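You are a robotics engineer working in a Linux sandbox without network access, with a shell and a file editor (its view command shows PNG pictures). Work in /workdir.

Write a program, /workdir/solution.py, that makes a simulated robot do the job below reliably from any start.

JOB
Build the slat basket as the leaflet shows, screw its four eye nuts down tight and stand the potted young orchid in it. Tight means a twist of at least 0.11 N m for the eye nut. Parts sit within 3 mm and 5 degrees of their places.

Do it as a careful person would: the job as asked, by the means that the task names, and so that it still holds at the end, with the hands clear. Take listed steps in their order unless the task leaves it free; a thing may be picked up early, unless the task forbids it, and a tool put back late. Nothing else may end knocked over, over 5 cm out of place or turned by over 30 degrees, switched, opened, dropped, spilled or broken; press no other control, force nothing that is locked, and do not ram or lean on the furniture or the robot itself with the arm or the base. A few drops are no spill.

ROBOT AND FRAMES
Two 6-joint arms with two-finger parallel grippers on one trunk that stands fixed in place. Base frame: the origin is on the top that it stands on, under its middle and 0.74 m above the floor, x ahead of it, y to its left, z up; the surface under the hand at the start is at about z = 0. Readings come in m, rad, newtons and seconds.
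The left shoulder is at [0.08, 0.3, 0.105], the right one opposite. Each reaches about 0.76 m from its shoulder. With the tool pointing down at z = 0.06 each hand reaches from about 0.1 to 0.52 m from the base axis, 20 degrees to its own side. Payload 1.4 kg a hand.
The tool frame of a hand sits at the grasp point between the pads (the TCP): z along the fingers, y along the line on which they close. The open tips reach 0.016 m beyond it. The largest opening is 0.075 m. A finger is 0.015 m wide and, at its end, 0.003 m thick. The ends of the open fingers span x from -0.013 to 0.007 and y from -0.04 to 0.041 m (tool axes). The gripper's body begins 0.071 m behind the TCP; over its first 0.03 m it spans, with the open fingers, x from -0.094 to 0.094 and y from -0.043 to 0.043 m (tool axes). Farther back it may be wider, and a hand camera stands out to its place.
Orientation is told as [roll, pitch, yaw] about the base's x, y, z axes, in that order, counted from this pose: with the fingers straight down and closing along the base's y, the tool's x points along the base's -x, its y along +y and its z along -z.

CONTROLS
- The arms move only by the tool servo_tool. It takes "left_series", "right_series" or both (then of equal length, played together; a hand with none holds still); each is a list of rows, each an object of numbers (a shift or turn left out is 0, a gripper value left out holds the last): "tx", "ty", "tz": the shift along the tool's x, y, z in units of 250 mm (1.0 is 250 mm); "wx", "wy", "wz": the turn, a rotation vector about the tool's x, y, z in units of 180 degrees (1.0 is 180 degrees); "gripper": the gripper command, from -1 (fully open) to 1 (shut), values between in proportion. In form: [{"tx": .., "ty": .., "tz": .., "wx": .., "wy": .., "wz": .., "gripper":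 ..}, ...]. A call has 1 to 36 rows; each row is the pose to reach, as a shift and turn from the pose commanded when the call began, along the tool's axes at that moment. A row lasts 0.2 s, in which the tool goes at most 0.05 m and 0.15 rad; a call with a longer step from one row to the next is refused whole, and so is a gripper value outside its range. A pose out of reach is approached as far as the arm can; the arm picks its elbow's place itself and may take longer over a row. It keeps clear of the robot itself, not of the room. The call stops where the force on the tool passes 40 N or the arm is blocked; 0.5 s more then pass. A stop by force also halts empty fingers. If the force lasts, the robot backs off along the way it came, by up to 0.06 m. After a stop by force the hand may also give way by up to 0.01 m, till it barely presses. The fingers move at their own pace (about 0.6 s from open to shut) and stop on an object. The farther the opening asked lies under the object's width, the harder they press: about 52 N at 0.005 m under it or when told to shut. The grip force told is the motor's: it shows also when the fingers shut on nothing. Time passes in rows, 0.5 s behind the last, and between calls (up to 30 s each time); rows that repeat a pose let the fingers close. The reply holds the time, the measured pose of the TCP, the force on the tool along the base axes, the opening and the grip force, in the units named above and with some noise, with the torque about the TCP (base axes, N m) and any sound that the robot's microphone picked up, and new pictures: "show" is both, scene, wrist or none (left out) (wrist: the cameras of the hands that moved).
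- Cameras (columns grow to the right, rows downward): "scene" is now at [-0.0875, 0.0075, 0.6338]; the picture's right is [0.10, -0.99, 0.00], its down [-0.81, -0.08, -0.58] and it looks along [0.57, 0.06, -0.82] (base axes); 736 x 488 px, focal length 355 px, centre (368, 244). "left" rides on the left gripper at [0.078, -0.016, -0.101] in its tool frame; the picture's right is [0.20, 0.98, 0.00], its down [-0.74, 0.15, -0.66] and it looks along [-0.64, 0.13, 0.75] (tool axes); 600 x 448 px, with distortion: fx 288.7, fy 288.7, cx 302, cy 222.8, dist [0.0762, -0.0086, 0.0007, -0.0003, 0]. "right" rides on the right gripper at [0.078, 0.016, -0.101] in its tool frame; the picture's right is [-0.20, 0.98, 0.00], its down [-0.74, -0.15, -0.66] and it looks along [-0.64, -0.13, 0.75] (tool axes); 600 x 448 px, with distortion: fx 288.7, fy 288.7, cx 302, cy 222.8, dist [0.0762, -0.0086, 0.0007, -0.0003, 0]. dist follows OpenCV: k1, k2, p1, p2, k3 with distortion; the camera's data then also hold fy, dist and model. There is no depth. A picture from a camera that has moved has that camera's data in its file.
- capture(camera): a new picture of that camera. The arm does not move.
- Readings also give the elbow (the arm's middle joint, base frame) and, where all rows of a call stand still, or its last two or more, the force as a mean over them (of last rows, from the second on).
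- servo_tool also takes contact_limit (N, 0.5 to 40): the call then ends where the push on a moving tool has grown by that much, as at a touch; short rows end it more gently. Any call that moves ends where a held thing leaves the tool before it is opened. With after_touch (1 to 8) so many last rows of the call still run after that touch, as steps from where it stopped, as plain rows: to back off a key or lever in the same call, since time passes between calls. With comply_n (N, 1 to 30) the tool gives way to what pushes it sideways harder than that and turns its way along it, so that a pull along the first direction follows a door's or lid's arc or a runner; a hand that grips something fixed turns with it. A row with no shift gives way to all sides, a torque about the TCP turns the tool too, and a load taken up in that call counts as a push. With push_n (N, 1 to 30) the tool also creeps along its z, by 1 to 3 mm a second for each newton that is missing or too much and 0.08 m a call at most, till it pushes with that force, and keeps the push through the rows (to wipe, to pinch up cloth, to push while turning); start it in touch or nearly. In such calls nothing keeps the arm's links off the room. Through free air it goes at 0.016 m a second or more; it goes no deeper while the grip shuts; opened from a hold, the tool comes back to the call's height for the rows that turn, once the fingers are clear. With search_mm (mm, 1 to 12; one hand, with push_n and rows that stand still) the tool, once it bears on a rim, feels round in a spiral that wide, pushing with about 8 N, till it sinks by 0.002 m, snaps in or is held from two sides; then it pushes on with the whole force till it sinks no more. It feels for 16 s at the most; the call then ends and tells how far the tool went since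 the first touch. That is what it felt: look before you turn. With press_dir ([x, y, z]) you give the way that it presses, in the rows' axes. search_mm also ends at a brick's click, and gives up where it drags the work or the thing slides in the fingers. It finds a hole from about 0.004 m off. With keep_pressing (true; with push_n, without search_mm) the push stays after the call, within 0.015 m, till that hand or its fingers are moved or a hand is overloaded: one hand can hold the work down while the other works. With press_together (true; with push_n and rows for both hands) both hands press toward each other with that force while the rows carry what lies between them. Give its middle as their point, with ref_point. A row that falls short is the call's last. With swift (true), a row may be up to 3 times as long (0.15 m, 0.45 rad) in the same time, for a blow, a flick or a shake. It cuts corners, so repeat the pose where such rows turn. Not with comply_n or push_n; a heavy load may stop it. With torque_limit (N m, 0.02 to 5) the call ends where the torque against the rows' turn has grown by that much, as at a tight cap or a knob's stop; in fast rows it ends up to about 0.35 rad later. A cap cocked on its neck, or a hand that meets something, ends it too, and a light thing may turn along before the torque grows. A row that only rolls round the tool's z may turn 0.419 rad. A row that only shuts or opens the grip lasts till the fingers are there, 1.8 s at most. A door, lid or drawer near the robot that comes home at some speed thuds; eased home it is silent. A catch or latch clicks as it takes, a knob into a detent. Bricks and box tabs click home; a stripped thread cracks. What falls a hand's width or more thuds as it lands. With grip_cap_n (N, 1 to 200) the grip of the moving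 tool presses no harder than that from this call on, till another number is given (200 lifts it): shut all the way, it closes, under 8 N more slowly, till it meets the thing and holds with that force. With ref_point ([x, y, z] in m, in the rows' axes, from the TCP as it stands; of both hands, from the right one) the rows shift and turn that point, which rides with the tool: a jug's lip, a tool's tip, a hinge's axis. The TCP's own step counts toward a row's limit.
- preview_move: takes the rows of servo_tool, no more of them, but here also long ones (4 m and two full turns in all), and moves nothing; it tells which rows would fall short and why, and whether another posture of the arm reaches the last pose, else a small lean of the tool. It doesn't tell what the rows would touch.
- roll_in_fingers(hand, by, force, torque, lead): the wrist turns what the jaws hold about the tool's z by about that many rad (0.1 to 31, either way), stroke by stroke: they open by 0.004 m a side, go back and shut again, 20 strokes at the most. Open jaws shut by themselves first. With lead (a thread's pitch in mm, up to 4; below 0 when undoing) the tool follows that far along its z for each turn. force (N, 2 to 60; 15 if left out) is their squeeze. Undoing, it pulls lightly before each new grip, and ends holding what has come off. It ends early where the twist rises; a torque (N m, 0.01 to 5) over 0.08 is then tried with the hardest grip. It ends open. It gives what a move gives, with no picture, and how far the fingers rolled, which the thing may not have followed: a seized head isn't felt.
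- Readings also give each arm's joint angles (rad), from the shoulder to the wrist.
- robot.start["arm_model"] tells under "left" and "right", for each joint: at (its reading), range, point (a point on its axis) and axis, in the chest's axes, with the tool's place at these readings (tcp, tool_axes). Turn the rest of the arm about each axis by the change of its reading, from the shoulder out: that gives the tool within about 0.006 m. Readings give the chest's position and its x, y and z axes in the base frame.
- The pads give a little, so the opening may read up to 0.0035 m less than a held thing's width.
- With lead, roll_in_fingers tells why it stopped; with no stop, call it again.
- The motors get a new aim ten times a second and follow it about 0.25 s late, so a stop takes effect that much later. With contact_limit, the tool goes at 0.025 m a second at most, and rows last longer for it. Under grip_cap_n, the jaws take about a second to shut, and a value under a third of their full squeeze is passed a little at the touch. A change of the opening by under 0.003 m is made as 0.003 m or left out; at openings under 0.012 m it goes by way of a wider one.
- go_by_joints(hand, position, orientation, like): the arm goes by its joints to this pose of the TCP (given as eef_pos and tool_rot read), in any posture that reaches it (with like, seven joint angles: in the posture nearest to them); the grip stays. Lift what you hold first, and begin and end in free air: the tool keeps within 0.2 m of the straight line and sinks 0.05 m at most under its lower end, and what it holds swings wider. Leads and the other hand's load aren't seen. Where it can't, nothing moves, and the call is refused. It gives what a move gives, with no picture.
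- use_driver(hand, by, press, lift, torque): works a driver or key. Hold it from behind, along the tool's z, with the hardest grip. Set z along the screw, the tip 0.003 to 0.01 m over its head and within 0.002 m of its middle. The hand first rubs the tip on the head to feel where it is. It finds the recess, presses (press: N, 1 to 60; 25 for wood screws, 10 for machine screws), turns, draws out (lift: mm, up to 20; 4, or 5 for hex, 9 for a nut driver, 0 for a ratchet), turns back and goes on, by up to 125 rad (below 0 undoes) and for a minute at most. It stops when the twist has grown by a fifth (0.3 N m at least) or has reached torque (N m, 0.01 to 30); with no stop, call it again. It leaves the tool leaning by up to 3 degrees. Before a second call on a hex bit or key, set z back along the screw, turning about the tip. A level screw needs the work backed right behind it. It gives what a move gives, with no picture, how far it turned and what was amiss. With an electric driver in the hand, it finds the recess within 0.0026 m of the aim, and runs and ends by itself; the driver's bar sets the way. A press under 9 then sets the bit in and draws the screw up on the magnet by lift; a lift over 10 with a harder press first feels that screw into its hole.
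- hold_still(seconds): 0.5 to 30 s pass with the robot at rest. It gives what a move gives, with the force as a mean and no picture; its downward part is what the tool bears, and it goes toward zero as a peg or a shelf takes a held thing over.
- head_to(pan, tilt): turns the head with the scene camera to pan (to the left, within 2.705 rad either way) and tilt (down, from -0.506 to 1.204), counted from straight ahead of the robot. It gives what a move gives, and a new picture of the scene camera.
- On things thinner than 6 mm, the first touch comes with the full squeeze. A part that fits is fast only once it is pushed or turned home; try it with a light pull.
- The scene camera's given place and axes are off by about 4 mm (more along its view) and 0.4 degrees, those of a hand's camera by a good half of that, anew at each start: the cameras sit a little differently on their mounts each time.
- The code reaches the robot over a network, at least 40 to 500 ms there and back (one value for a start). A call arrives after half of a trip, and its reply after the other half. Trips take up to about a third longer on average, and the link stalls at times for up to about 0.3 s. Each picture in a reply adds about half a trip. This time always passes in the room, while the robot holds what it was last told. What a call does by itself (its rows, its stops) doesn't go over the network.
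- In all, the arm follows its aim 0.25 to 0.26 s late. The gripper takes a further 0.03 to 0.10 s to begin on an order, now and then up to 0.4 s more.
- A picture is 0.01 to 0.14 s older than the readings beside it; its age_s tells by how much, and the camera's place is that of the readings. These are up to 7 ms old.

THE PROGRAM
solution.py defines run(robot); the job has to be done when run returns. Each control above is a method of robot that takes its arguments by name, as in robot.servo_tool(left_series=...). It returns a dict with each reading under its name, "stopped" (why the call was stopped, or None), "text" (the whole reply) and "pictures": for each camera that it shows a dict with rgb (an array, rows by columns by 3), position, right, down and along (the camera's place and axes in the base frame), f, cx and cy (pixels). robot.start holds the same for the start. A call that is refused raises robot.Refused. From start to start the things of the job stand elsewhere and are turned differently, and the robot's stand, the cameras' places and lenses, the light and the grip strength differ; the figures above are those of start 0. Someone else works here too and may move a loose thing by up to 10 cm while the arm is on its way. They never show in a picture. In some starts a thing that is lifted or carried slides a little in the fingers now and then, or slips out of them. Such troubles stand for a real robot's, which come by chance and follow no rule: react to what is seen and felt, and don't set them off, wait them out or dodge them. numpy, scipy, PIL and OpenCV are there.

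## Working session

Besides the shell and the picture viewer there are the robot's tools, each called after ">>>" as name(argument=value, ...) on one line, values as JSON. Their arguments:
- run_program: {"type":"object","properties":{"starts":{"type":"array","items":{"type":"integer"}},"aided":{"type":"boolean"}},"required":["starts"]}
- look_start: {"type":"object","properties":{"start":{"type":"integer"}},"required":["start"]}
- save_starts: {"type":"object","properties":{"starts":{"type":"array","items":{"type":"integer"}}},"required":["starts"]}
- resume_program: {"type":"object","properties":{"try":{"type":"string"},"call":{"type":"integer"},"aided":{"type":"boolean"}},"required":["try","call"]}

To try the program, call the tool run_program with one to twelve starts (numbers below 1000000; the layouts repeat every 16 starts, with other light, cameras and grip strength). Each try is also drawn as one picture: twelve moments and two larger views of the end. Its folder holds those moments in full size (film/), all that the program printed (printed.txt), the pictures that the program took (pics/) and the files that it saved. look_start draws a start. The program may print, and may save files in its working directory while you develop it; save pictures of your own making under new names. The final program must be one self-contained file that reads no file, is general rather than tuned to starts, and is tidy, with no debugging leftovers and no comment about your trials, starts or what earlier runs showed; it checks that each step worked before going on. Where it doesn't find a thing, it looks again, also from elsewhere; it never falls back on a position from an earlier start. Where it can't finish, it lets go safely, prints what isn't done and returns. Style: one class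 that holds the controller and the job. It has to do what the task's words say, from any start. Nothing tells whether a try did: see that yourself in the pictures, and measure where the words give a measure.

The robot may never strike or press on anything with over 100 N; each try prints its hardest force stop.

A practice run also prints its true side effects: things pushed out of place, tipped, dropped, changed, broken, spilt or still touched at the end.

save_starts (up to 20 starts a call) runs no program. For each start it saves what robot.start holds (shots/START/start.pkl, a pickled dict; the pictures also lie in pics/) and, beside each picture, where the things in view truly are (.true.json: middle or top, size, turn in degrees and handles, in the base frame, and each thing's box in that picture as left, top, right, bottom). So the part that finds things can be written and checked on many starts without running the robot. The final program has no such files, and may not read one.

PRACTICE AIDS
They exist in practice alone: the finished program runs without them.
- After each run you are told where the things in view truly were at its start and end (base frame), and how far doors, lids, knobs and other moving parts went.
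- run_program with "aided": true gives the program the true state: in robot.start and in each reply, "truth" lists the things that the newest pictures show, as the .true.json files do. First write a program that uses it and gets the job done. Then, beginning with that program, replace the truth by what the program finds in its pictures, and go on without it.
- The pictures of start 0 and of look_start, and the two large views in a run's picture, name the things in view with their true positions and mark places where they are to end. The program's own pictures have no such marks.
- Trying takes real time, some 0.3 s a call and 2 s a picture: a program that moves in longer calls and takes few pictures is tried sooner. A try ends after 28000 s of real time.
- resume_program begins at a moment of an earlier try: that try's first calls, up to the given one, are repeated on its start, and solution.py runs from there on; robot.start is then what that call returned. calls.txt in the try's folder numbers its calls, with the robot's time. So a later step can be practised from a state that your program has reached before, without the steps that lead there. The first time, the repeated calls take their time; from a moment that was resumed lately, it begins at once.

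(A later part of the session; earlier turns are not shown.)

>>> run_program(starts=[72,73,74,75,76,77,78,79,80,81,82,83], aided=true)

```text
start 72: the program did not end by itself; ended at 1342 s after 506 calls; force stops 1, the hardest at 42 N; side effects: eye nut is still touched; picture: runs/045_start72/film.png
truly, at the start (base frame, m): slat basket floor middle [0.361, 0.132, 0.049], turned -91.0 degrees; dark slat middle [0.166, 0.069, 0.008], turned -163.0 degrees; dark slat middle [0.337, 0.383, 0.008], turned -105.0 degrees; pale slat middle [0.466, -0.025, 0.008], turned -111.0 degrees; pale slat middle [0.216, -0.309, 0.008], turned -84.0 degrees; dark slat middle [0.168, 0.301, 0.008], turned -59.0 degrees; dark slat middle [0.437, 0.4, 0.008], turned 38.0 degrees; pale slat middle [0.588, -0.246, 0.008], turned 160.0 degrees; pale slat middle [0.145, -0.203, 0.008], turned 86.0 degrees; potted young orchid middle [0.38, -0.124, 0.06], turned -48.0 degrees; eye nut middle [0.187, 0.158, 0.006], turned 153.0 degrees; eye nut middle [0.485, 0.275, 0.006], turned 96.0 degrees; eye nut middle [0.387, -0.012, 0.006], turned 128.0 degrees; eye nut middle [0.152, -0.089, 0.006], turned 27.0 degrees; blue mister middle [0.401, 0.512, 0.042], turned -90.0 degrees; blue mister middle [0.453, 0.512, 0.042], turned -90.0 degrees
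truly, at the end (base frame, m): slat basket floor middle [0.212, 0.03, 0.049], turned -93.0 degrees; dark slat middle [0.214, 0.082, 0.038], turned -2.0 degrees; dark slat middle [0.214, 0.082, 0.067], turned 177.0 degrees; pale slat middle [0.16, 0.033, 0.082], turned -93.0 degrees; pale slat middle [0.16, 0.032, 0.052], turned 87.0 degrees; dark slat middle [0.21, -0.022, 0.067], turned -3.0 degrees; dark slat middle [0.209, -0.022, 0.037], turned -3.0 degrees; pale slat middle [0.264, 0.028, 0.052], turned -93.0 degrees; pale slat middle [0.264, 0.028, 0.082], turned 87.0 degrees; potted young orchid middle [0.38, -0.124, 0.06], turned -48.0 degrees; eye nut middle [0.163, 0.084, 0.108], turned -14.0 degrees; eye nut middle [0.267, 0.079, 0.108], turned -162.0 degrees; eye nut middle [0.262, -0.025, 0.112], turned 57.0 degrees; eye nut middle [0.158, -0.02, 0.108], turned -56.0 degrees; slat basket leaflet middle [0.644, 0.1, 0.133], turned -90.0 degrees

start 73: the program did not end by itself; ended at 1390 s after 546 calls; force stops 0; side effects: eye nut is still touched; picture: runs/045_start73/film.png
truly, at the start (base frame, m): slat basket floor middle [0.318, 0.162, 0.049], turned -86.0 degrees; dark slat middle [0.222, 0.396, 0.008], turned -9.0 degrees; dark slat middle [0.222, 0.302, 0.008], turned 159.0 degrees; pale slat middle [0.315, -0.005, 0.008], turned -56.0 degrees; pale slat middle [0.163, 0.153, 0.008], turned 17.0 degrees; dark slat middle [0.463, 0.366, 0.008], turned 82.0 degrees; dark slat middle [0.236, 0.49, 0.008], turned 13.0 degrees; pale slat middle [0.372, 0.312, 0.008], turned -123.0 degrees; pale slat middle [0.14, -0.033, 0.008], turned 156.0 degrees; potted young orchid middle [0.366, -0.266, 0.06], turned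 -27.0 degrees; eye nut middle [0.455, 0.134, 0.006], turned 154.0 degrees; eye nut middle [0.177, 0.229, 0.006], turned -105.0 degrees; eye nut middle [0.431, -0.125, 0.006], turned -80.0 degrees; eye nut middle [0.172, 0.04, 0.006], turned -5.0 degrees; slat basket leaflet middle [0.597, 0.113, 0.133], turned -91.0 degrees; blue mister middle [0.403, 0.562, 0.042], turned -90.0 degrees
truly, at the end (base frame, m): slat basket floor middle [0.228, -0.109, 0.049], turned -118.0 degrees; dark slat middle [0.253, -0.064, 0.037], turned -28.0 degrees; dark slat middle [0.203, -0.155, 0.067], turned 152.0 degrees; pale slat middle [0.182, -0.085, 0.082], turned -118.0 degrees; pale slat middle [0.274, -0.134, 0.082], turned 62.0 degrees; dark slat middle [0.203, -0.155, 0.037], turned 152.0 degrees; dark slat middle [0.253, -0.064, 0.067], turned -28.0 degrees; pale slat middle [0.182, -0.085, 0.052], turned 62.0 degrees; pale slat middle [0.274, -0.135, 0.052], turned 62.0 degrees; potted young orchid middle [0.366, -0.266, 0.06], turned -27.0 degrees; eye nut middle [0.157, -0.13, 0.108], turned -78.0 degrees; eye nut middle [0.298, -0.088, 0.111], turned -28.0 degrees; eye nut middle [0.249, -0.18, 0.108], turned -98.0 degrees; eye nut middle [0.207, -0.039, 0.108], turned -171.0 degrees; slat basket leaflet middle [0.597, 0.113, 0.133], turned -91.0 degrees

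start 74: the program did not end by itself; ended at 1355 s after 538 calls; force stops 0; side effects: none; picture: runs/045_start74/film.png
truly, at the start (base frame, m): slat basket floor middle [0.275, -0.061, 0.049], turned 8.0 degrees; dark slat middle [0.384, 0.208, 0.008], turned -98.0 degrees; dark slat middle [0.189, 0.128, 0.008], turned 92.0 degrees; pale slat middle [0.326, -0.306, 0.008], turned -176.0 degrees; pale slat middle [0.209, -0.318, 0.008], turned 94.0 degrees; dark slat middle [0.47, 0.087, 0.008], turned -103.0 degrees; dark slat middle [0.43, -0.059, 0.008], turned 145.0 degrees; pale slat middle [0.435, -0.352, 0.008], turned 87.0 degrees; pale slat middle [0.467, -0.204, 0.008], turned -120.0 degrees; potted young orchid middle [0.379, -0.505, 0.06], turned -162.0 degrees; eye nut middle [0.138, 0.03, 0.006], turned -162.0 degrees; eye nut middle [0.132, 0.177, 0.006], turned -75.0 degrees; eye nut middle [0.289, -0.198, 0.006], turned 94.0 degrees; eye nut middle [0.56, -0.298, 0.006], turned 109.0 degrees; blue mister middle [0.401, 0.362, 0.042], turned -90.0 degrees; blue mister middle [0.453, 0.362, 0.042], turned -90.0 degrees
truly, at the end (base frame, m): slat basket floor middle [0.2, -0.105, 0.049], turned 59.0 degrees; dark slat middle [0.227, -0.06, 0.067], turned -31.0 degrees; dark slat middle [0.174, -0.15, 0.037], turned -31.0 degrees; pale slat middle [0.156, -0.078, 0.052], turned -121.0 degrees; pale slat middle [0.155, -0.079, 0.082], turned -121.0 degrees; dark slat middle [0.173, -0.15, 0.067], turned -31.0 degrees; dark slat middle [0.227, -0.061, 0.037], turned 149.0 degrees; pale slat middle [0.245, -0.131, 0.052], turned -121.0 degrees; pale slat middle [0.244, -0.132, 0.082], turned -121.0 degrees;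 potted young orchid middle [0.199, -0.107, 0.09], turned -74.0 degrees; eye nut middle [0.272, -0.087, 0.108], turned -64.0 degrees; eye nut middle [0.218, -0.176, 0.108], turned 98.0 degrees; eye nut middle [0.182, -0.034, 0.108], turned 144.0 degrees; eye nut middle [0.129, -0.123, 0.108], turned 127.0 degrees; slat basket leaflet middle [0.629, -0.039, 0.133], turned -89.0 degrees

start 75: the program did not end by itself; ended at 1215 s after 491 calls; force stops 0; side effects: none; picture: runs/045_start75/film.png
truly, at the start (base frame, m): slat basket floor middle [0.351, 0.044, 0.049], turned -92.0 degrees; dark slat middle [0.39, 0.325, 0.008], turned -61.0 degrees; dark slat middle [0.15, 0.296, 0.008], turned 109.0 degrees; pale slat middle [0.153, 0.038, 0.008], turned -22.0 degrees; pale slat middle [0.22, -0.208, 0.008], turned 91.0 degrees; dark slat middle [0.264, 0.32, 0.008], turned 93.0 degrees; dark slat middle [0.289, 0.212, 0.008], turned 171.0 degrees; pale slat middle [0.36, -0.155, 0.008], turned -118.0 degrees; pale slat middle [0.469, -0.269, 0.008], turned 83.0 degrees; potted young orchid middle [0.463, -0.113, 0.06], turned -154.0 degrees; eye nut middle [0.341, 0.156, 0.006], turned 119.0 degrees; eye nut middle [0.169, 0.125, 0.006], turned -35.0 degrees; eye nut middle [0.267, -0.148, 0.006], turned -99.0 degrees; eye nut middle [0.475, 0.107, 0.006], turned -160.0 degrees; blue mister middle [0.401, 0.462, 0.042], turned -90.0 degrees; blue mister middle [0.453, 0.462, 0.042], turned -90.0 degrees
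truly, at the end (base frame, m): slat basket floor middle [0.194, -0.008, 0.049], turned -104.0 degrees; dark slat middle [0.206, 0.043, 0.037], turned -14.0 degrees; dark slat middle [0.181, -0.059, 0.067], turned 166.0 degrees; pale slat middle [0.143, 0.005, 0.052], turned -104.0 degrees; pale slat middle [0.144, 0.005, 0.082], turned 76.0 degrees; dark slat middle [0.181, -0.058, 0.037], turned 166.0 degrees; dark slat middle [0.206, 0.042, 0.067], turned 166.0 degrees; pale slat middle [0.244, -0.021, 0.082], turned -104.0 degrees; pale slat middle [0.244, -0.02, 0.052], turned 76.0 degrees; potted young orchid middle [0.463, -0.113, 0.06], turned -154.0 degrees; eye nut middle [0.257, 0.03, 0.108], turned 4.0 degrees; eye nut middle [0.231, -0.071, 0.108], turned -12.0 degrees; eye nut middle [0.131, -0.045, 0.108], turned 22.0 degrees; eye nut middle [0.156, 0.056, 0.108], turned 9.0 degrees; slat basket leaflet middle [0.637, 0.035, 0.133], turned -91.0 degrees

start 76: the program did not end by itself; ended at 1267 s after 492 calls; force stops 1, the hardest at 42 N; side effects: eye nut is still touched; picture: runs/045_start76/film.png
truly, at the start (base frame, m): slat basket floor middle [0.356, 0.05, 0.049], turned -91.0 degrees; dark slat middle [0.224, 0.192, 0.008], turned 55.0 degrees; dark slat middle [0.197, 0.38, 0.008], turned -63.0 degrees; pale slat middle [0.339, -0.157, 0.008], turned -93.0 degrees; pale slat middle [0.485, 0.061, 0.008], turned -62.0 degrees; dark slat middle [0.416, 0.225, 0.008], turned -93.0 degrees; dark slat middle [0.473, 0.35, 0.008], turned 98.0 degrees; pale slat middle [0.246, -0.134, 0.008], turned -22.0 degrees; pale slat middle [0.465, -0.186, 0.008], turned -36.0 degrees; potted young orchid middle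 [0.269, -0.327, 0.06], turned -32.0 degrees; eye nut middle [0.37, 0.243, 0.006], turned -89.0 degrees; eye nut middle [0.248, 0.047, 0.006], turned -124.0 degrees; eye nut middle [0.272, -0.055, 0.006], turned 171.0 degrees; eye nut middle [0.477, -0.28, 0.006], turned 137.0 degrees; blue mister middle [0.401, 0.462, 0.042], turned -90.0 degrees; blue mister middle [0.453, 0.462, 0.042], turned -90.0 degrees
truly, at the end (base frame, m): slat basket floor middle [0.22, 0.049, 0.049], turned -78.0 degrees; dark slat middle [0.209, 0.1, 0.037], turned -168.0 degrees; dark slat middle [0.209, 0.1, 0.067], turned 12.0 degrees; pale slat middle [0.17, 0.039, 0.082], turned -78.0 degrees; pale slat middle [0.27, 0.061, 0.082], turned -78.0 degrees; dark slat middle [0.231, -0.001, 0.067], turned 12.0 degrees; dark slat middle [0.231, -0.001, 0.037], turned -168.0 degrees; pale slat middle [0.169, 0.038, 0.052], turned 102.0 degrees; pale slat middle [0.27, 0.061, 0.052], turned 102.0 degrees; potted young orchid middle [0.269, -0.327, 0.06], turned -32.0 degrees; eye nut middle [0.259, 0.111, 0.108], turned -1.0 degrees; eye nut middle [0.18, -0.013, 0.108], turned -56.0 degrees; eye nut middle [0.282, 0.01, 0.108], turned 57.0 degrees; eye nut middle [0.158, 0.089, 0.108], turned 167.0 degrees; slat basket leaflet middle [0.641, 0.061, 0.133], turned -91.0 degrees

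start 77: the program did not end by itself; ended at 1311 s after 529 calls; force stops 0; side effects: eye nut is still touched; picture: runs/045_start77/film.png
truly, at the start (base frame, m): slat basket floor middle [0.424, 0.04, 0.049], turned -148.0 degrees; dark slat middle [0.172, 0.07, 0.008], turned 167.0 degrees; dark slat middle [0.151, 0.208, 0.008], turned 118.0 degrees; pale slat middle [0.366, -0.09, 0.008], turned -7.0 degrees; pale slat middle [0.211, -0.061, 0.008], turned -39.0 degrees; dark slat middle [0.486, 0.233, 0.008], turned -114.0 degrees; dark slat middle [0.385, 0.233, 0.008], turned 94.0 degrees; pale slat middle [0.409, -0.233, 0.008], turned 68.0 degrees; pale slat middle [0.552, -0.259, 0.008], turned 170.0 degrees; potted young orchid middle [0.155, -0.215, 0.06], turned 84.0 degrees; eye nut middle [0.317, 0.303, 0.006], turned -37.0 degrees; eye nut middle [0.189, 0.347, 0.006], turned -15.0 degrees; eye nut middle [0.306, -0.21, 0.006], turned 109.0 degrees; eye nut middle [0.334, 0.182, 0.006], turned 158.0 degrees; blue mister middle [0.401, 0.462, 0.042], turned -90.0 degrees; blue mister middle [0.453, 0.462, 0.042], turned -90.0 degrees
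truly, at the end (base frame, m): slat basket floor middle [0.211, -0.037, 0.049], turned 89.0 degrees; dark slat middle [0.211, 0.015, 0.038], turned 179.0 degrees; dark slat middle [0.21, -0.088, 0.067], turned -2.0 degrees; pale slat middle [0.262, -0.037, 0.052], turned 89.0 degrees; pale slat middle [0.159, -0.036, 0.052], turned -91.0 degrees; dark slat middle [0.212, 0.015, 0.067], turned -1.0 degrees; dark slat middle [0.21, -0.088, 0.037], turned 179.0 degrees; pale slat middle [0.159, -0.036, 0.082], turned 89.0 degrees; pale slat middle [0.262, -0.038, 0.082], turned -91.0 degrees; potted young orchid middle [0.155, -0.215, 0.06], turned 84.0 degrees; eye nut middle [0.159, 0.016, 0.108], turned -10.0 degrees; eye nut middle [0.157, -0.088, 0.113], turned 15.0 degrees; eye nut middle [0.262, -0.09, 0.108], turned -74.0 degrees; eye nut middle [0.263, 0.014, 0.108], turned -175.0 degrees

start 78: the program ran to its end; ended at 1366 s after 519 calls; force stops 0; side effects: none; picture: runs/045_start78/film.png
truly, at the start (base frame, m): slat basket floor middle [0.325, -0.079, 0.049], turned -84.0 degrees; dark slat middle [0.389, 0.196, 0.008], turned 92.0 degrees; dark slat middle [0.163, 0.159, 0.008], turned 127.0 degrees; pale slat middle [0.332, -0.379, 0.008], turned 21.0 degrees; pale slat middle [0.35, -0.259, 0.008], turned -78.0 degrees; dark slat middle [0.351, 0.085, 0.008], turned 164.0 degrees; dark slat middle [0.456, 0.134, 0.008], turned 85.0 degrees; pale slat middle [0.505, -0.413, 0.008], turned -155.0 degrees; pale slat middle [0.489, -0.147, 0.008], turned -94.0 degrees; potted young orchid middle [0.171, -0.203, 0.06], turned 20.0 degrees; eye nut middle [0.176, -0.075, 0.006], turned -140.0 degrees; eye nut middle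 [0.441, 0.265, 0.006], turned -133.0 degrees; eye nut middle [0.51, -0.327, 0.006], turned 47.0 degrees; eye nut middle [0.267, -0.207, 0.006], turned 41.0 degrees; blue mister middle [0.401, 0.362, 0.042], turned -90.0 degrees; blue mister middle [0.453, 0.362, 0.042], turned -90.0 degrees
truly, at the end (base frame, m): slat basket floor middle [0.243, 0.024, 0.049], turned -109.0 degrees; dark slat middle [0.26, 0.073, 0.067], turned 161.0 degrees; dark slat middle [0.226, -0.025, 0.037], turned -19.0 degrees; pale slat middle [0.194, 0.041, 0.052], turned 71.0 degrees; pale slat middle [0.194, 0.041, 0.082], turned 71.0 degrees; dark slat middle [0.26, 0.073, 0.037], turned 162.0 degrees; dark slat middle [0.227, -0.025, 0.067], turned 161.0 degrees; pale slat middle [0.292, 0.008, 0.052], turned -109.0 degrees; pale slat middle [0.292, 0.008, 0.082], turned -109.0 degrees; potted young orchid middle [0.243, 0.024, 0.09], turned 92.0 degrees; eye nut middle [0.309, 0.057, 0.108], turned -164.0 degrees; eye nut middle [0.211, 0.09, 0.108], turned 3.0 degrees; eye nut middle [0.276, -0.042, 0.108], turned -57.0 degrees; eye nut middle [0.177, -0.008, 0.108], turned 140.0 degrees
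calls 519 sim 1366 real 2599 left {'orchid': 0, 'dark slat': 0, 'pale slat': 0, 'nut': 0}
415 take: the nut is not in the fingers

start 79: the program did not end by itself; ended at 1255 s after 511 calls; force stops 1, the hardest at 45 N; side effects: none; picture: runs/045_start79/film.png
truly, at the start (base frame, m): slat basket floor middle [0.37, 0.007, 0.049], turned -91.0 degrees; dark slat middle [0.158, 0.049, 0.008], turned 180.0 degrees; dark slat middle [0.252, 0.152, 0.008], turned 140.0 degrees; pale slat middle [0.355, -0.384, 0.008], turned 124.0 degrees; pale slat middle [0.488, -0.08, 0.008], turned 78.0 degrees; dark slat middle [0.525, 0.267, 0.008], turned 74.0 degrees; dark slat middle [0.398, 0.16, 0.008], turned -125.0 degrees; pale slat middle [0.434, -0.305, 0.008], turned -93.0 degrees; pale slat middle [0.506, -0.284, 0.008], turned -89.0 degrees; potted young orchid middle [0.262, -0.241, 0.06], turned 98.0 degrees; eye nut middle [0.096, 0.174, 0.006], turned -157.0 degrees; eye nut middle [0.143, -0.063, 0.006], turned 63.0 degrees; eye nut middle [0.211, -0.127, 0.006], turned -156.0 degrees; eye nut middle [0.36, -0.186, 0.006], turned 22.0 degrees; blue mister middle [0.401, 0.362, 0.042], turned -90.0 degrees; blue mister middle [0.453, 0.362, 0.042], turned -90.0 degrees
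truly, at the end (base frame, m): slat basket floor middle [0.251, 0.04, 0.049], turned -118.0 degrees; dark slat middle [0.226, -0.006, 0.067], turned -27.0 degrees; dark slat middle [0.276, 0.086, 0.067], turned 153.0 degrees; pale slat middle [0.205, 0.064, 0.082], turned -118.0 degrees; pale slat middle [0.297, 0.016, 0.052], turned 63.0 degrees; dark slat middle [0.226, -0.006, 0.037], turned -28.0 degrees; dark slat middle [0.276, 0.086, 0.037], turned 153.0 degrees; pale slat middle [0.205, 0.064, 0.052], turned -118.0 degrees; pale slat middle [0.297, 0.016, 0.082], turned -118.0 degrees; potted young orchid middle [0.251, 0.039, 0.09], turned -155.0 degrees; eye nut middle [0.321, 0.062, 0.108], turned -160.0 degrees; eye nut middle [0.18, 0.019, 0.108], turned -59.0 degrees; eye nut middle [0.229, 0.11, 0.108], turned 12.0 degrees; eye nut middle [0.272, -0.03, 0.108], turned 116.0 degrees

start 80: the program did not end by itself; ended at 1380 s after 501 calls; force stops 1, the hardest at 42 N; side effects: eye nut is still touched; picture: runs/045_start80/film.png
truly, at the start (base frame, m): slat basket floor middle [0.397, 0.096, 0.049], turned -84.0 degrees; dark slat middle [0.439, 0.286, 0.008], turned 101.0 degrees; dark slat middle [0.214, 0.275, 0.008], turned 33.0 degrees; pale slat middle [0.312, -0.229, 0.008], turned -72.0 degrees; pale slat middle [0.373, -0.075, 0.008], turned -89.0 degrees; dark slat middle [0.199, 0.096, 0.008], turned 154.0 degrees; pale slat middle [0.548, -0.231, 0.008], turned 99.0 degrees; pale slat middle [0.43, -0.075, 0.008], turned -101.0 degrees; potted young orchid middle [0.318, -0.052, 0.06], turned -171.0 degrees; eye nut middle [0.475, 0.428, 0.006], turned -69.0 degrees; eye nut middle [0.227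, -0.006, 0.006], turned -111.0 degrees; eye nut middle [0.203, -0.136, 0.006], turned -34.0 degrees; eye nut middle [0.334, 0.26, 0.006], turned 179.0 degrees; blue mister middle [0.401, 0.512, 0.042], turned -90.0 degrees; blue mister middle [0.453, 0.512, 0.042], turned -90.0 degrees; outlet block middle [0.375, 0.54, 0.009], turned -90.0 degrees
truly, at the end (base frame, m): slat basket floor middle [0.226, 0.117, 0.049], turned -1.0 degrees; dark slat middle [0.278, 0.117, 0.038], turned 90.0 degrees; dark slat middle [0.174, 0.118, 0.067], turned -91.0 degrees; pale slat middle [0.225, 0.066, 0.052], turned 179.0 degrees; pale slat middle [0.226, 0.169, 0.082], turned -1.0 degrees; dark slat middle [0.278, 0.117, 0.067], turned -90.0 degrees; dark slat middle [0.174, 0.118, 0.037], turned 90.0 degrees; pale slat middle [0.224, 0.065, 0.082], turned 0.0 degrees; pale slat middle [0.226, 0.169, 0.052], turned 0.0 degrees; potted young orchid middle [0.318, -0.052, 0.06], turned -171.0 degrees; eye nut middle [0.173, 0.066, 0.108], turned -4.0 degrees; eye nut middle [0.174, 0.17, 0.108], turned 8.0 degrees; eye nut middle [0.277, 0.064, 0.108], turned -162.0 degrees; eye nut middle [0.278, 0.168, 0.108], turned 22.0 degrees; white blanking plug middle [0.297, 0.512, 0.021], turned -90.0 degrees; red dripper middle [0.349, 0.512, 0.027], turned -90.0 degrees

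start 81: the program did not end by itself; ended at 1326 s after 503 calls; force stops 1, the hardest at 41 N; side effects: eye nut is still touched; picture: runs/045_start81/film.png
truly, at the start (base frame, m): slat basket floor middle [0.189, -0.007, 0.049], turned 163.0 degrees; dark slat middle [0.235, 0.338, 0.008], turned 172.0 degrees; dark slat middle [0.368, 0.209, 0.008], turned -86.0 degrees; pale slat middle [0.565, -0.272, 0.008], turned -47.0 degrees; pale slat middle [0.382, -0.149, 0.008], turned -91.0 degrees; dark slat middle [0.449, 0.225, 0.008], turned -86.0 degrees; dark slat middle [0.575, 0.324, 0.008], turned 17.0 degrees; pale slat middle [0.255, -0.198, 0.008], turned -112.0 degrees; pale slat middle [0.464, -0.088, 0.008], turned -39.0 degrees; potted young orchid middle [0.331, -0.034, 0.06], turned -89.0 degrees; eye nut middle [0.361, 0.355, 0.006], turned -105.0 degrees; eye nut middle [0.498, 0.015, 0.006], turned 96.0 degrees; eye nut middle [0.383, 0.046, 0.006], turned -148.0 degrees; eye nut middle [0.329, -0.149, 0.006], turned 66.0 degrees; blue mister middle [0.401, 0.462, 0.042], turned -90.0 degrees; blue mister middle [0.453, 0.462, 0.042], turned -90.0 degrees
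truly, at the end (base frame, m): slat basket floor middle [0.214, 0.092, 0.049], turned 100.0 degrees; dark slat middle [0.224, 0.041, 0.067], turned 11.0 degrees; dark slat middle [0.205, 0.143, 0.037], turned 11.0 degrees; pale slat middle [0.163, 0.084, 0.082], turned 100.0 degrees; pale slat middle [0.265, 0.102, 0.052], turned -79.0 degrees; dark slat middle [0.223, 0.041, 0.037], turned -170.0 degrees; dark slat middle [0.205, 0.143, 0.067], turned 10.0 degrees; pale slat middle [0.163, 0.083, 0.052], turned -80.0 degrees; pale slat middle [0.265, 0.102, 0.082], turned -80.0 degrees; potted young orchid middle [0.331, -0.034, 0.06], turned -89.0 degrees; eye nut middle [0.154, 0.134, 0.108], turned -177.0 degrees; eye nut middle [0.275, 0.05, 0.111], turned 40.0 degrees; eye nut middle [0.256, 0.153, 0.108], turned -164.0 degrees; eye nut middle [0.172, 0.032, 0.108], turned 138.0 degrees; slat basket leaflet middle [0.641, 0.036, 0.133], turned -91.0 degrees; white blanking plug middle [0.297, 0.462, 0.021], turned -90.0 degrees

start 82: the program ran to its end; ended at 526 s after 195 calls; force stops 0; side effects: none; picture: runs/045_start82/film.png
truly, at the start (base frame, m): slat basket floor middle [0.374, -0.171, 0.049], turned 87.0 degrees; dark slat middle [0.17, 0.088, 0.008], turned 175.0 degrees; dark slat middle [0.239, -0.022, 0.008], turned -139.0 degrees; pale slat middle [0.521, -0.565, 0.008], turned 150.0 degrees; pale slat middle [0.172, -0.21, 0.008], turned 94.0 degrees; dark slat middle [0.365, 0.136, 0.008], turned 148.0 degrees; dark slat middle [0.505, 0.045, 0.008], turned 81.0 degrees; pale slat middle [0.473, -0.46, 0.008], turned -178.0 degrees; pale slat middle [0.385, -0.38, 0.008], turned -11.0 degrees; potted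 young orchid middle [0.33, -0.56, 0.06], turned -160.0 degrees; eye nut middle [0.423, -0.009, 0.006], turned 55.0 degrees; eye nut middle [0.327, 0.041, 0.006], turned 9.0 degrees; eye nut middle [0.343, -0.305, 0.006], turned -101.0 degrees; eye nut middle [0.547, -0.405, 0.006], turned -115.0 degrees; blue mister middle [0.401, 0.262, 0.042], turned -90.0 degrees; blue mister middle [0.453, 0.318, 0.042], turned -90.0 degrees
truly, at the end (base frame, m): slat basket floor middle [0.217, -0.032, 0.049], turned 90.0 degrees; dark slat middle [0.217, -0.084, 0.068], turned -180.0 degrees; dark slat middle [0.217, -0.084, 0.038], turned -180.0 degrees; pale slat middle [0.166, -0.033, 0.083], turned -90.0 degrees; pale slat middle [0.115, -0.239, 0.008], turned 85.0 degrees; dark slat middle [0.216, 0.02, 0.038], turned -180.0 degrees; dark slat middle [0.217, 0.02, 0.068], turned -180.0 degrees; pale slat middle [0.269, -0.032, 0.053], turned -90.0 degrees; pale slat middle [0.166, -0.033, 0.053], turned 90.0 degrees; potted young orchid middle [0.33, -0.56, 0.06], turned -160.0 degrees; eye nut middle [0.423, -0.009, 0.006], turned 55.0 degrees; eye nut middle [0.398, -0.259, 0.018], turned 20.0 degrees; eye nut middle [0.343, -0.305, 0.006], turned -101.0 degrees; eye nut middle [0.547, -0.405, 0.006], turned -115.0 degrees
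calls 195 sim 526 real 889 left {'orchid': 1, 'dark slat': 0, 'pale slat': 1, 'nut': 4}
156 take: the arm was stopped on its way
169 take: the arm was stopped on its way
172 take: the arm was stopped on its way
175 take: the arm was stopped on its way
178 take: the arm was stopped on its way
181 take: the arm was stopped on its way
184 take: the arm was stopped on its way
187 take: the arm was stopped on its way
190 take: the arm was stopped on its way
192 choose_grip: there is no way to grip the pale slat
193 choose_grip: there is no way to grip the pale slat
194 choose_grip: there is no way to grip the pale slat
195 choose_grip: there is no way to grip the pale slat

start 83: the program did not end by itself; ended at 1342 s after 570 calls; force stops 0; side effects: eye nut is still touched; picture: runs/045_start83/film.png
truly, at the start (base frame, m): slat basket floor middle [0.431, 0.081, 0.049], turned -138.0 degrees; dark slat middle [0.334, 0.272, 0.008], turned 38.0 degrees; dark slat middle [0.465, 0.303, 0.008], turned 81.0 degrees; pale slat middle [0.365, -0.315, 0.008], turned -73.0 degrees; pale slat middle [0.38, -0.14, 0.008], turned -88.0 degrees; dark slat middle [0.215, 0.034, 0.008], turned -27.0 degrees; dark slat middle [0.192, 0.228, 0.008], turned -68.0 degrees; pale slat middle [0.443, -0.178, 0.008], turned -90.0 degrees; pale slat middle [0.493, -0.147, 0.008], turned -103.0 degrees; potted young orchid middle [0.222, -0.324, 0.06], turned -70.0 degrees; eye nut middle [0.185, 0.12, 0.006], turned -133.0 degrees; eye nut middle [0.314, -0.065, 0.006], turned -114.0 degrees; eye nut middle [0.264, -0.156, 0.006], turned -93.0 degrees; eye nut middle [0.151, -0.195, 0.006], turned 165.0 degrees; blue mister middle [0.401, 0.462,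 0.042], turned -90.0 degrees; blue mister middle [0.453, 0.462, 0.042], turned -90.0 degrees
truly, at the end (base frame, m): slat basket floor middle [0.256, 0.041, 0.049], turned 82.0 degrees; dark slat middle [0.249, -0.011, 0.037], turned -8.0 degrees; dark slat middle [0.264, 0.092, 0.067], turned -7.0 degrees; pale slat middle [0.205, 0.048, 0.052], turned 83.0 degrees; pale slat middle [0.308, 0.034, 0.052], turned -97.0 degrees; dark slat middle [0.264, 0.092, 0.037], turned -8.0 degrees; dark slat middle [0.249, -0.011, 0.067], turned 173.0 degrees; pale slat middle [0.205, 0.048, 0.082], turned -98.0 degrees; pale slat middle [0.307, 0.033, 0.082], turned -98.0 degrees; potted young orchid middle [0.222, -0.324, 0.06], turned -70.0 degrees; eye nut middle [0.313, -0.017, 0.112], turned 156.0 degrees; eye nut middle [0.212, 0.099, 0.108], turned 165.0 degrees; eye nut middle [0.198, -0.004, 0.108], turned 130.0 degrees; eye nut middle [0.315, 0.085, 0.108], turned -144.0 degrees; slat basket leaflet middle [0.646, 0.04, 0.133], turned -91.0 degrees
```

```bash
cd /workdir; nproc; uptime; cat dev/tr.py; cat tmp/lg; for s in 72 73 74 75 76 77 78 79 80 81 83; do echo == $s; grep -i -n "setback" runs/045_start$s/printed.txt runs/045_start$s/out.txt 2>/dev/null | cut -c1-150 | head -8; done
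```

```text
2
 18:31:21 up 18:28,  0 users,  load average: 0.97, 1.12, 1.60
"""Tracing harness for development tries."""
from exp import watchdog, quiet, readlog
from dbg import *
import core, sys, time, traceback, functools
ALLF=[f for k,fs in FORMS.items() for f in fs[:1 if k=='orchid' else 2]]+[FLOOR]+[f for fs in FORMS.values() for f in fs[2:]]+FORMS['orchid'][1:2]
class Pk(pickle.Pickler):
    def persistent_id(s,o):
        for k,f in enumerate(ALLF):
            if o is f: return ('f',k)
            if o is f.shape: return ('s',k)
class Up(pickle.Unpickler):
    def persistent_load(s,p): return ALLF[p[1]] if p[0]=='f' else ALLF[p[1]].shape
def ps(P):
    return '(%.1f,%.1f,%.1f y%.0f t%.0f)'%(*(P[:3,3]*1000),np.degrees(yaw_of(P)),np.degrees(np.arccos(np.clip(abs(P[2,2]),0,1))))
def br(a):
    if isinstance(a,np.ndarray) and a.shape==(4,4): return ps(a)
    if isinstance(a,SimpleNamespace):
        if hasattr(a,'form'): return a.form.kind+('~' if a.form.becomes else '')+(ps(a.pose) if a.pose is not None else '')
        if hasattr(a,'edges') and hasattr(a,'pose'): return show(a)+ps(a.pose)
        if hasattr(a,'rgb'): return 'view'
        return getattr(a,'kind','ns')
    if isinstance(a,(tuple,list)): return '['+' '.join(map(br,a))[:400]+']'
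    if isinstance(a,(float,np.floating)): return '%.4f'%a
    if isinstance(a,np.ndarray): return str(a.round(4).ravel()[:6])
    if callable(a): return 'fn'
    return str(a)
class T(BasketBuilder):
    n=0; idle=0; depth=0; truth=None; notes=()
    def p(s,*a): print('%4d %6.1f'%(s.n,s.reply['time_s']),' '*s.depth+' '.join(map(str,a)))
    def call(s,control,**kw):
        r=super().call(control,**kw); s.n+=1
        if r.get('truth'): s.truth=r['truth']
        slim={k:v for k,v in r.items() if k not in('pictures','text','arm_model')}
        with open('log.pkl','ab') as f: pickle.dump((s.n,control,{k:v for k,v in kw.items() if 'series' not in k},slim),f)
        h=next((h for h in HANDS if h+'_series' in kw),None)
        if h:
            std=('time_s','left_','right_','chest','head pan')
            ex=[l[:160] for l in r['text'].split('\n') if l and not l.startswith(std) and 'joints allow' not in l and 'picture' not in l and 'stops so far' not in l]
            rows=kw[h+'_series']
            s.p('.',h[0].upper(),len(rows),{k:v for k,v in kw.items() if 'series' not in k and k!='show'} or '',ps(s.tool(h)),'F',r[h+'_force'],'Tz',r[h+'_wrist_torque'][2],'w',r[h+'_grip_width'],ex or '')
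        return r
    def shot(s,view,items,text):
        cv2.imwrite('v%04d_%s.jpg'%(s.n,text.split()[0]),draw(view,items,scale=1.5,text='%d %s'%(s.n,text)),[1,85])
    def true_near(s,kind,pose):
        if not s.truth: return ''
        key={'nut':'eye nut'}.get(kind,kind); c=place(pose,[0,0,0.0183 if kind=='nut' else 0])
        T_=[t for t in s.truth if key in t['name']]
        if not T_: return ''
        t=min(T_,key=lambda t:norm(c[:2]-t['centre'][:2]))
        return 'TRUE d(%.1f,%.1f) z%.1f yaw%.0f tilt%.0f'%(*(1000*(c[:2]-t['centre'][:2])),1000*t['centre'][2],t['yaw'],t['tilt'])
    def sight(s,view,thing,*a,**k):
        fit=super().sight(view,thing,*a,**k); P=fit.pose if fit else thing.pose
        s.p('sight',thing.form.kind,br(fit),'moved',(offset(thing.pose,P)[3:]*1000).round(1),s.true_near(thing.form.kind,P))
        load=s.arms[view.hand].load
        s.shot(view,[(thing.shape,P)]+([(load.shape,view.tool@load.held)] if load else []),thing.form.kind.split()[-1]+' '+show(fit)); return fit
    def sight_load(s,view):
        load=s.arms[view.hand].load; old=load.held; ok=super().sight_load(view); e=offset(old,load.held)
        s.p('sight_load',bool(ok),np.degrees(e[:3]).round(1),(e[3:]*1000).round(1))
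        s.shot(view,[(load.shape,view.tool@load.held)],'load %s'%bool(ok)); return ok
    def find_parts(s,view,*a,**k):
        op=view.open.copy(); r=super().find_parts(view,*a,**k); view=SimpleNamespace(**{**view.__dict__,'open':op})
        s.p('parts',[br(p)+'%.2f'%getattr(p,'merit',0) for p in s.parts],'missing',[s.missing(k) for k in COUNTS])
        s.shot(view,[(t.shape,t.pose) for t in s.things()],'parts'); return r
    def look(s,hand):
        v=super().look(hand); pic=s.reply['pictures'][hand]
        with open('lk%04d.pkl'%s.n,'wb') as f: Pk(f).dump(({k:({a:b for a,b in x.items() if a not in('pictures','truth')} if k=='reply' else x) for k,x in s.__dict__.items() if k not in('robot','fixtures')},hand,{**pic,'rgb':cv2.imencode('.png',np.asarray(pic['rgb']),[16,1])[1]}))
        return v
    def turned_over(s,view,thing):
        if 'slat' in thing.form.kind: s.p('holes',holes_show(view,thing.pose))
        return super().turned_over(view,thing)
    def dump(s):
        with open('st%04d.pkl'%s.n,'wb') as f: Pk(f).dump({k:({a:b for a,b in v.items() if a!='pictures'} if k=='reply' else v) for k,v in s.__dict__.items() if k!='robot'})
def traced(name):
    f=getattr(BasketBuilder,name)
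    @functools.wraps(f)
    def g(s,*a,**k):
        if name in STEP: s.dump()
        s.p('>',name,*map(br,a)); s.depth+=1; t0=time.process_time()
        try: r=f(s,*a,**k)
        except Exception as e:
            if not getattr(e,'told',0):
                e.told=1; s.p('!!',type(e).__name__,str(e)[:300]); s.notes+=('%d %s: %s'%(s.n,name,str(e)[:90]),)
                if not isinstance(e,Setback): traceback.print_exc(file=sys.stdout)
            raise
        finally: s.depth-=1
        if r is not None: s.p('<',name,br(r),'cpu %.1f'%(time.process_time()-t0))
        return r
    setattr(T,name,g)
STEP=('resume_nut','set_up_floor','add','survey','put_down')
for name in STEP+('calibrate','search','take','grasp','lay','choose_site','choose_grip','choose_way','choose_spot','compare','onto_rods','thread_slat','screw','stand_orchid','lower','park','gauge','inspect','find_basket'):
    if hasattr(BasketBuilder,name): traced(name)
def go(robot,limit=4000,resume=None,cls=None,hack=None):
    watchdog(limit); real=sys.stdout; quiet(); t0=time.time(); cls=cls or T
    if resume:
        s=cls.__new__(cls); s.__dict__.update(Up(open('/workdir/runs/'+resume,'rb')).load()); s.robot=robot; s.reply={**s.reply,**robot.start,'pictures':{}}; s.notes=()
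        s.basket.__dict__.setdefault('loose',False); s.__dict__.setdefault('dismissed',[]); feet(s)
    else: s=cls(robot)
    if hack: hack(s)
    try: s.build()
    except BaseException: traceback.print_exc(file=sys.stdout); s.notes+=(traceback.format_exc()[-300:],)
    sys.stdout=real; print('calls',s.n,'sim %.0f real %.0f'%(s.reply['time_s'],time.time()-t0),'left',s.unused); print('\n'.join(s.notes[:14]))
def feet(s):
    for a in s.arms.values(): a.foot=a.base-a.shift
    return s
def state(f):
    s=BasketBuilder.__new__(BasketBuilder); s.__dict__.update(Up(open(f,'rb')).load()); return feet(s)
def view_at(run,n,later=False):
    """State at the step that holds call n (arm errors from the next dump), and that call's view."""
    import glob
    d=glob.glob('/workdir/runs/%s*'%run)[0]; L=readlog(d+'/log.pkl'); S=sorted(glob.glob(d+'/st*.pkl')); at=[int(f[-8:-4]) for f in S]
    k=max(i for i,a in enumerate(at) if a<n); s=state(S[k]); nx=state(S[min(k+1,len(S)-1)])
    for h in HANDS:
        s.arms[h]=nx.arms[h]; s.arms[h].__dict__.setdefault('shift',np.zeros(3)); s.arms[h].__dict__.setdefault('shunned',[]); s.arms[h].load=None
    P=[f for f in sorted(glob.glob(d+'/pics/*.png'),key=lambda f:int(os.path.basename(f).split('_')[0])) if not os.path.basename(f).startswith('000')]
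    C=[e for e in L if e[1] in('head_to','capture') or e[2].get('show')=='wrist']
    i=[e[0] for e in C].index(n); cam=P[i].split('_')[-1][:-4]; pic=load(P[i]); s.reply={**C[i][3],'pictures':{cam:pic}}
    if cam=='scene':
        v=make_view(pic,picture_pose(pic)); s.hide_robot(v)
    else: v=s.look(cam)
    return s,v

def look_at(run,n):
    """State just before the look at call n, and that view."""
    import glob
    d,hand,pic=Up(open(glob.glob('/workdir/runs/%s*/lk%04d.pkl'%(run,n))[0],'rb')).load(); s=BasketBuilder.__new__(BasketBuilder); s.__dict__.update(d)
    s.reply['pictures']={hand:{**pic,'rgb':cv2.imdecode(pic['rgb'],1)}}; return feet(s),s.look(hand)
#!/bin/bash
# lg run from to [all]
f=$(ls -d /workdir/runs/$1*)/out.txt
awk -v a=$2 -v b=$3 '$1+0>=a && $1+0<=b' $f | grep -v -e '> park' -e 'turned_over' | if [ -z "$4" ]; then grep -v '^ *[0-9]* *[0-9.]*  *\. '; else cat; fi | cut -c1-${W:-210}
== 72
runs/045_start72/out.txt:295:  89  266.6   !! Setback a pose is out of reach
runs/045_start72/out.txt:296:Setback: a pose is out of reach.
runs/045_start72/out.txt:627: 194  509.1    !! Setback the nut is not in the fingers
runs/045_start72/out.txt:628:Setback: the nut is not in the fingers.
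== 73
runs/045_start73/out.txt:639: 205  491.8    !! Setback the nut is not in the fingers
runs/045_start73/out.txt:640:Setback: the nut is not in the fingers.
runs/045_start73/out.txt:672: 214  516.1    !! Setback the nut is not in the fingers
runs/045_start73/out.txt:673:Setback: the nut is not in the fingers.
runs/045_start73/out.txt:878: 309  762.4    !! Setback the fingers met something at the nut
runs/045_start73/out.txt:879:Setback: the fingers met something at the nut.
== 74
runs/045_start74/out.txt:707: 244  606.2    !! Setback the fingers met something at the nut
runs/045_start74/out.txt:708:Setback: the fingers met something at the nut.
== 75
== 76
== 77
runs/045_start77/out.txt:818: 289  692.2    !! Setback the fingers met something at the nut
runs/045_start77/out.txt:819:Setback: the fingers met something at the nut.
runs/045_start77/out.txt:1054: 393  953.3   !! Setback the nut is not in the fingers
runs/045_start77/out.txt:1055:Setback: the nut is not in the fingers.
runs/045_start77/out.txt:1243: 481 1194.1    !! Setback the nut is not in the fingers
runs/045_start77/out.txt:1244:Setback: the nut is not in the fingers.
== 78
runs/045_start78/out.txt:1045: 415 1088.8   !! Setback the nut is not in the fingers
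runs/045_start78/out.txt:1046:Setback: the nut is not in the fingers.
== 79
runs/045_start79/out.txt:108:  33  119.7   !! Setback the dark slat is not where it was seen
runs/045_start79/out.txt:109:Setback: the dark slat is not where it was seen.
runs/045_start79/out.txt:977: 383  945.8   !! Setback the arm was stopped on its way
runs/045_start79/out.txt:978:Setback: the arm was stopped on its way.
runs/045_start79/out.txt:998: 389  967.6   !! Setback the arm was stopped on its way
runs/045_start79/out.txt:999:Setback: the arm was stopped on its way.
runs/045_start79/out.txt:1003: 390  968.7   !! Setback the arm was stopped on its way
runs/045_start79/out.txt:1004:Setback: the arm was stopped on its way.
== 80
runs/045_start80/out.txt:1039: 415 1134.4   !! Setback the nut is not in the fingers
runs/045_start80/out.txt:1040:Setback: the nut is not in the fingers.
== 81
== 83
runs/045_start83/out.txt:779: 272  622.9    !! Setback the nut is not in the fingers
runs/045_start83/out.txt:780:Setback: the nut is not in the fingers.
runs/045_start83/out.txt:803: 280  643.4   !! Setback the nut is not in the fingers
runs/045_start83/out.txt:804:Setback: the nut is not in the fingers.
runs/045_start83/out.txt:926: 320  709.0    !! Setback the basket is not where it was seen
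runs/045_start83/out.txt:927:Setback: the basket is not where it was seen.
runs/045_start83/out.txt:1262: 490 1120.8   !! Setback the arm was stopped on its way
runs/045_start83/out.txt:1263:Setback: the arm was stopped on its way.
```

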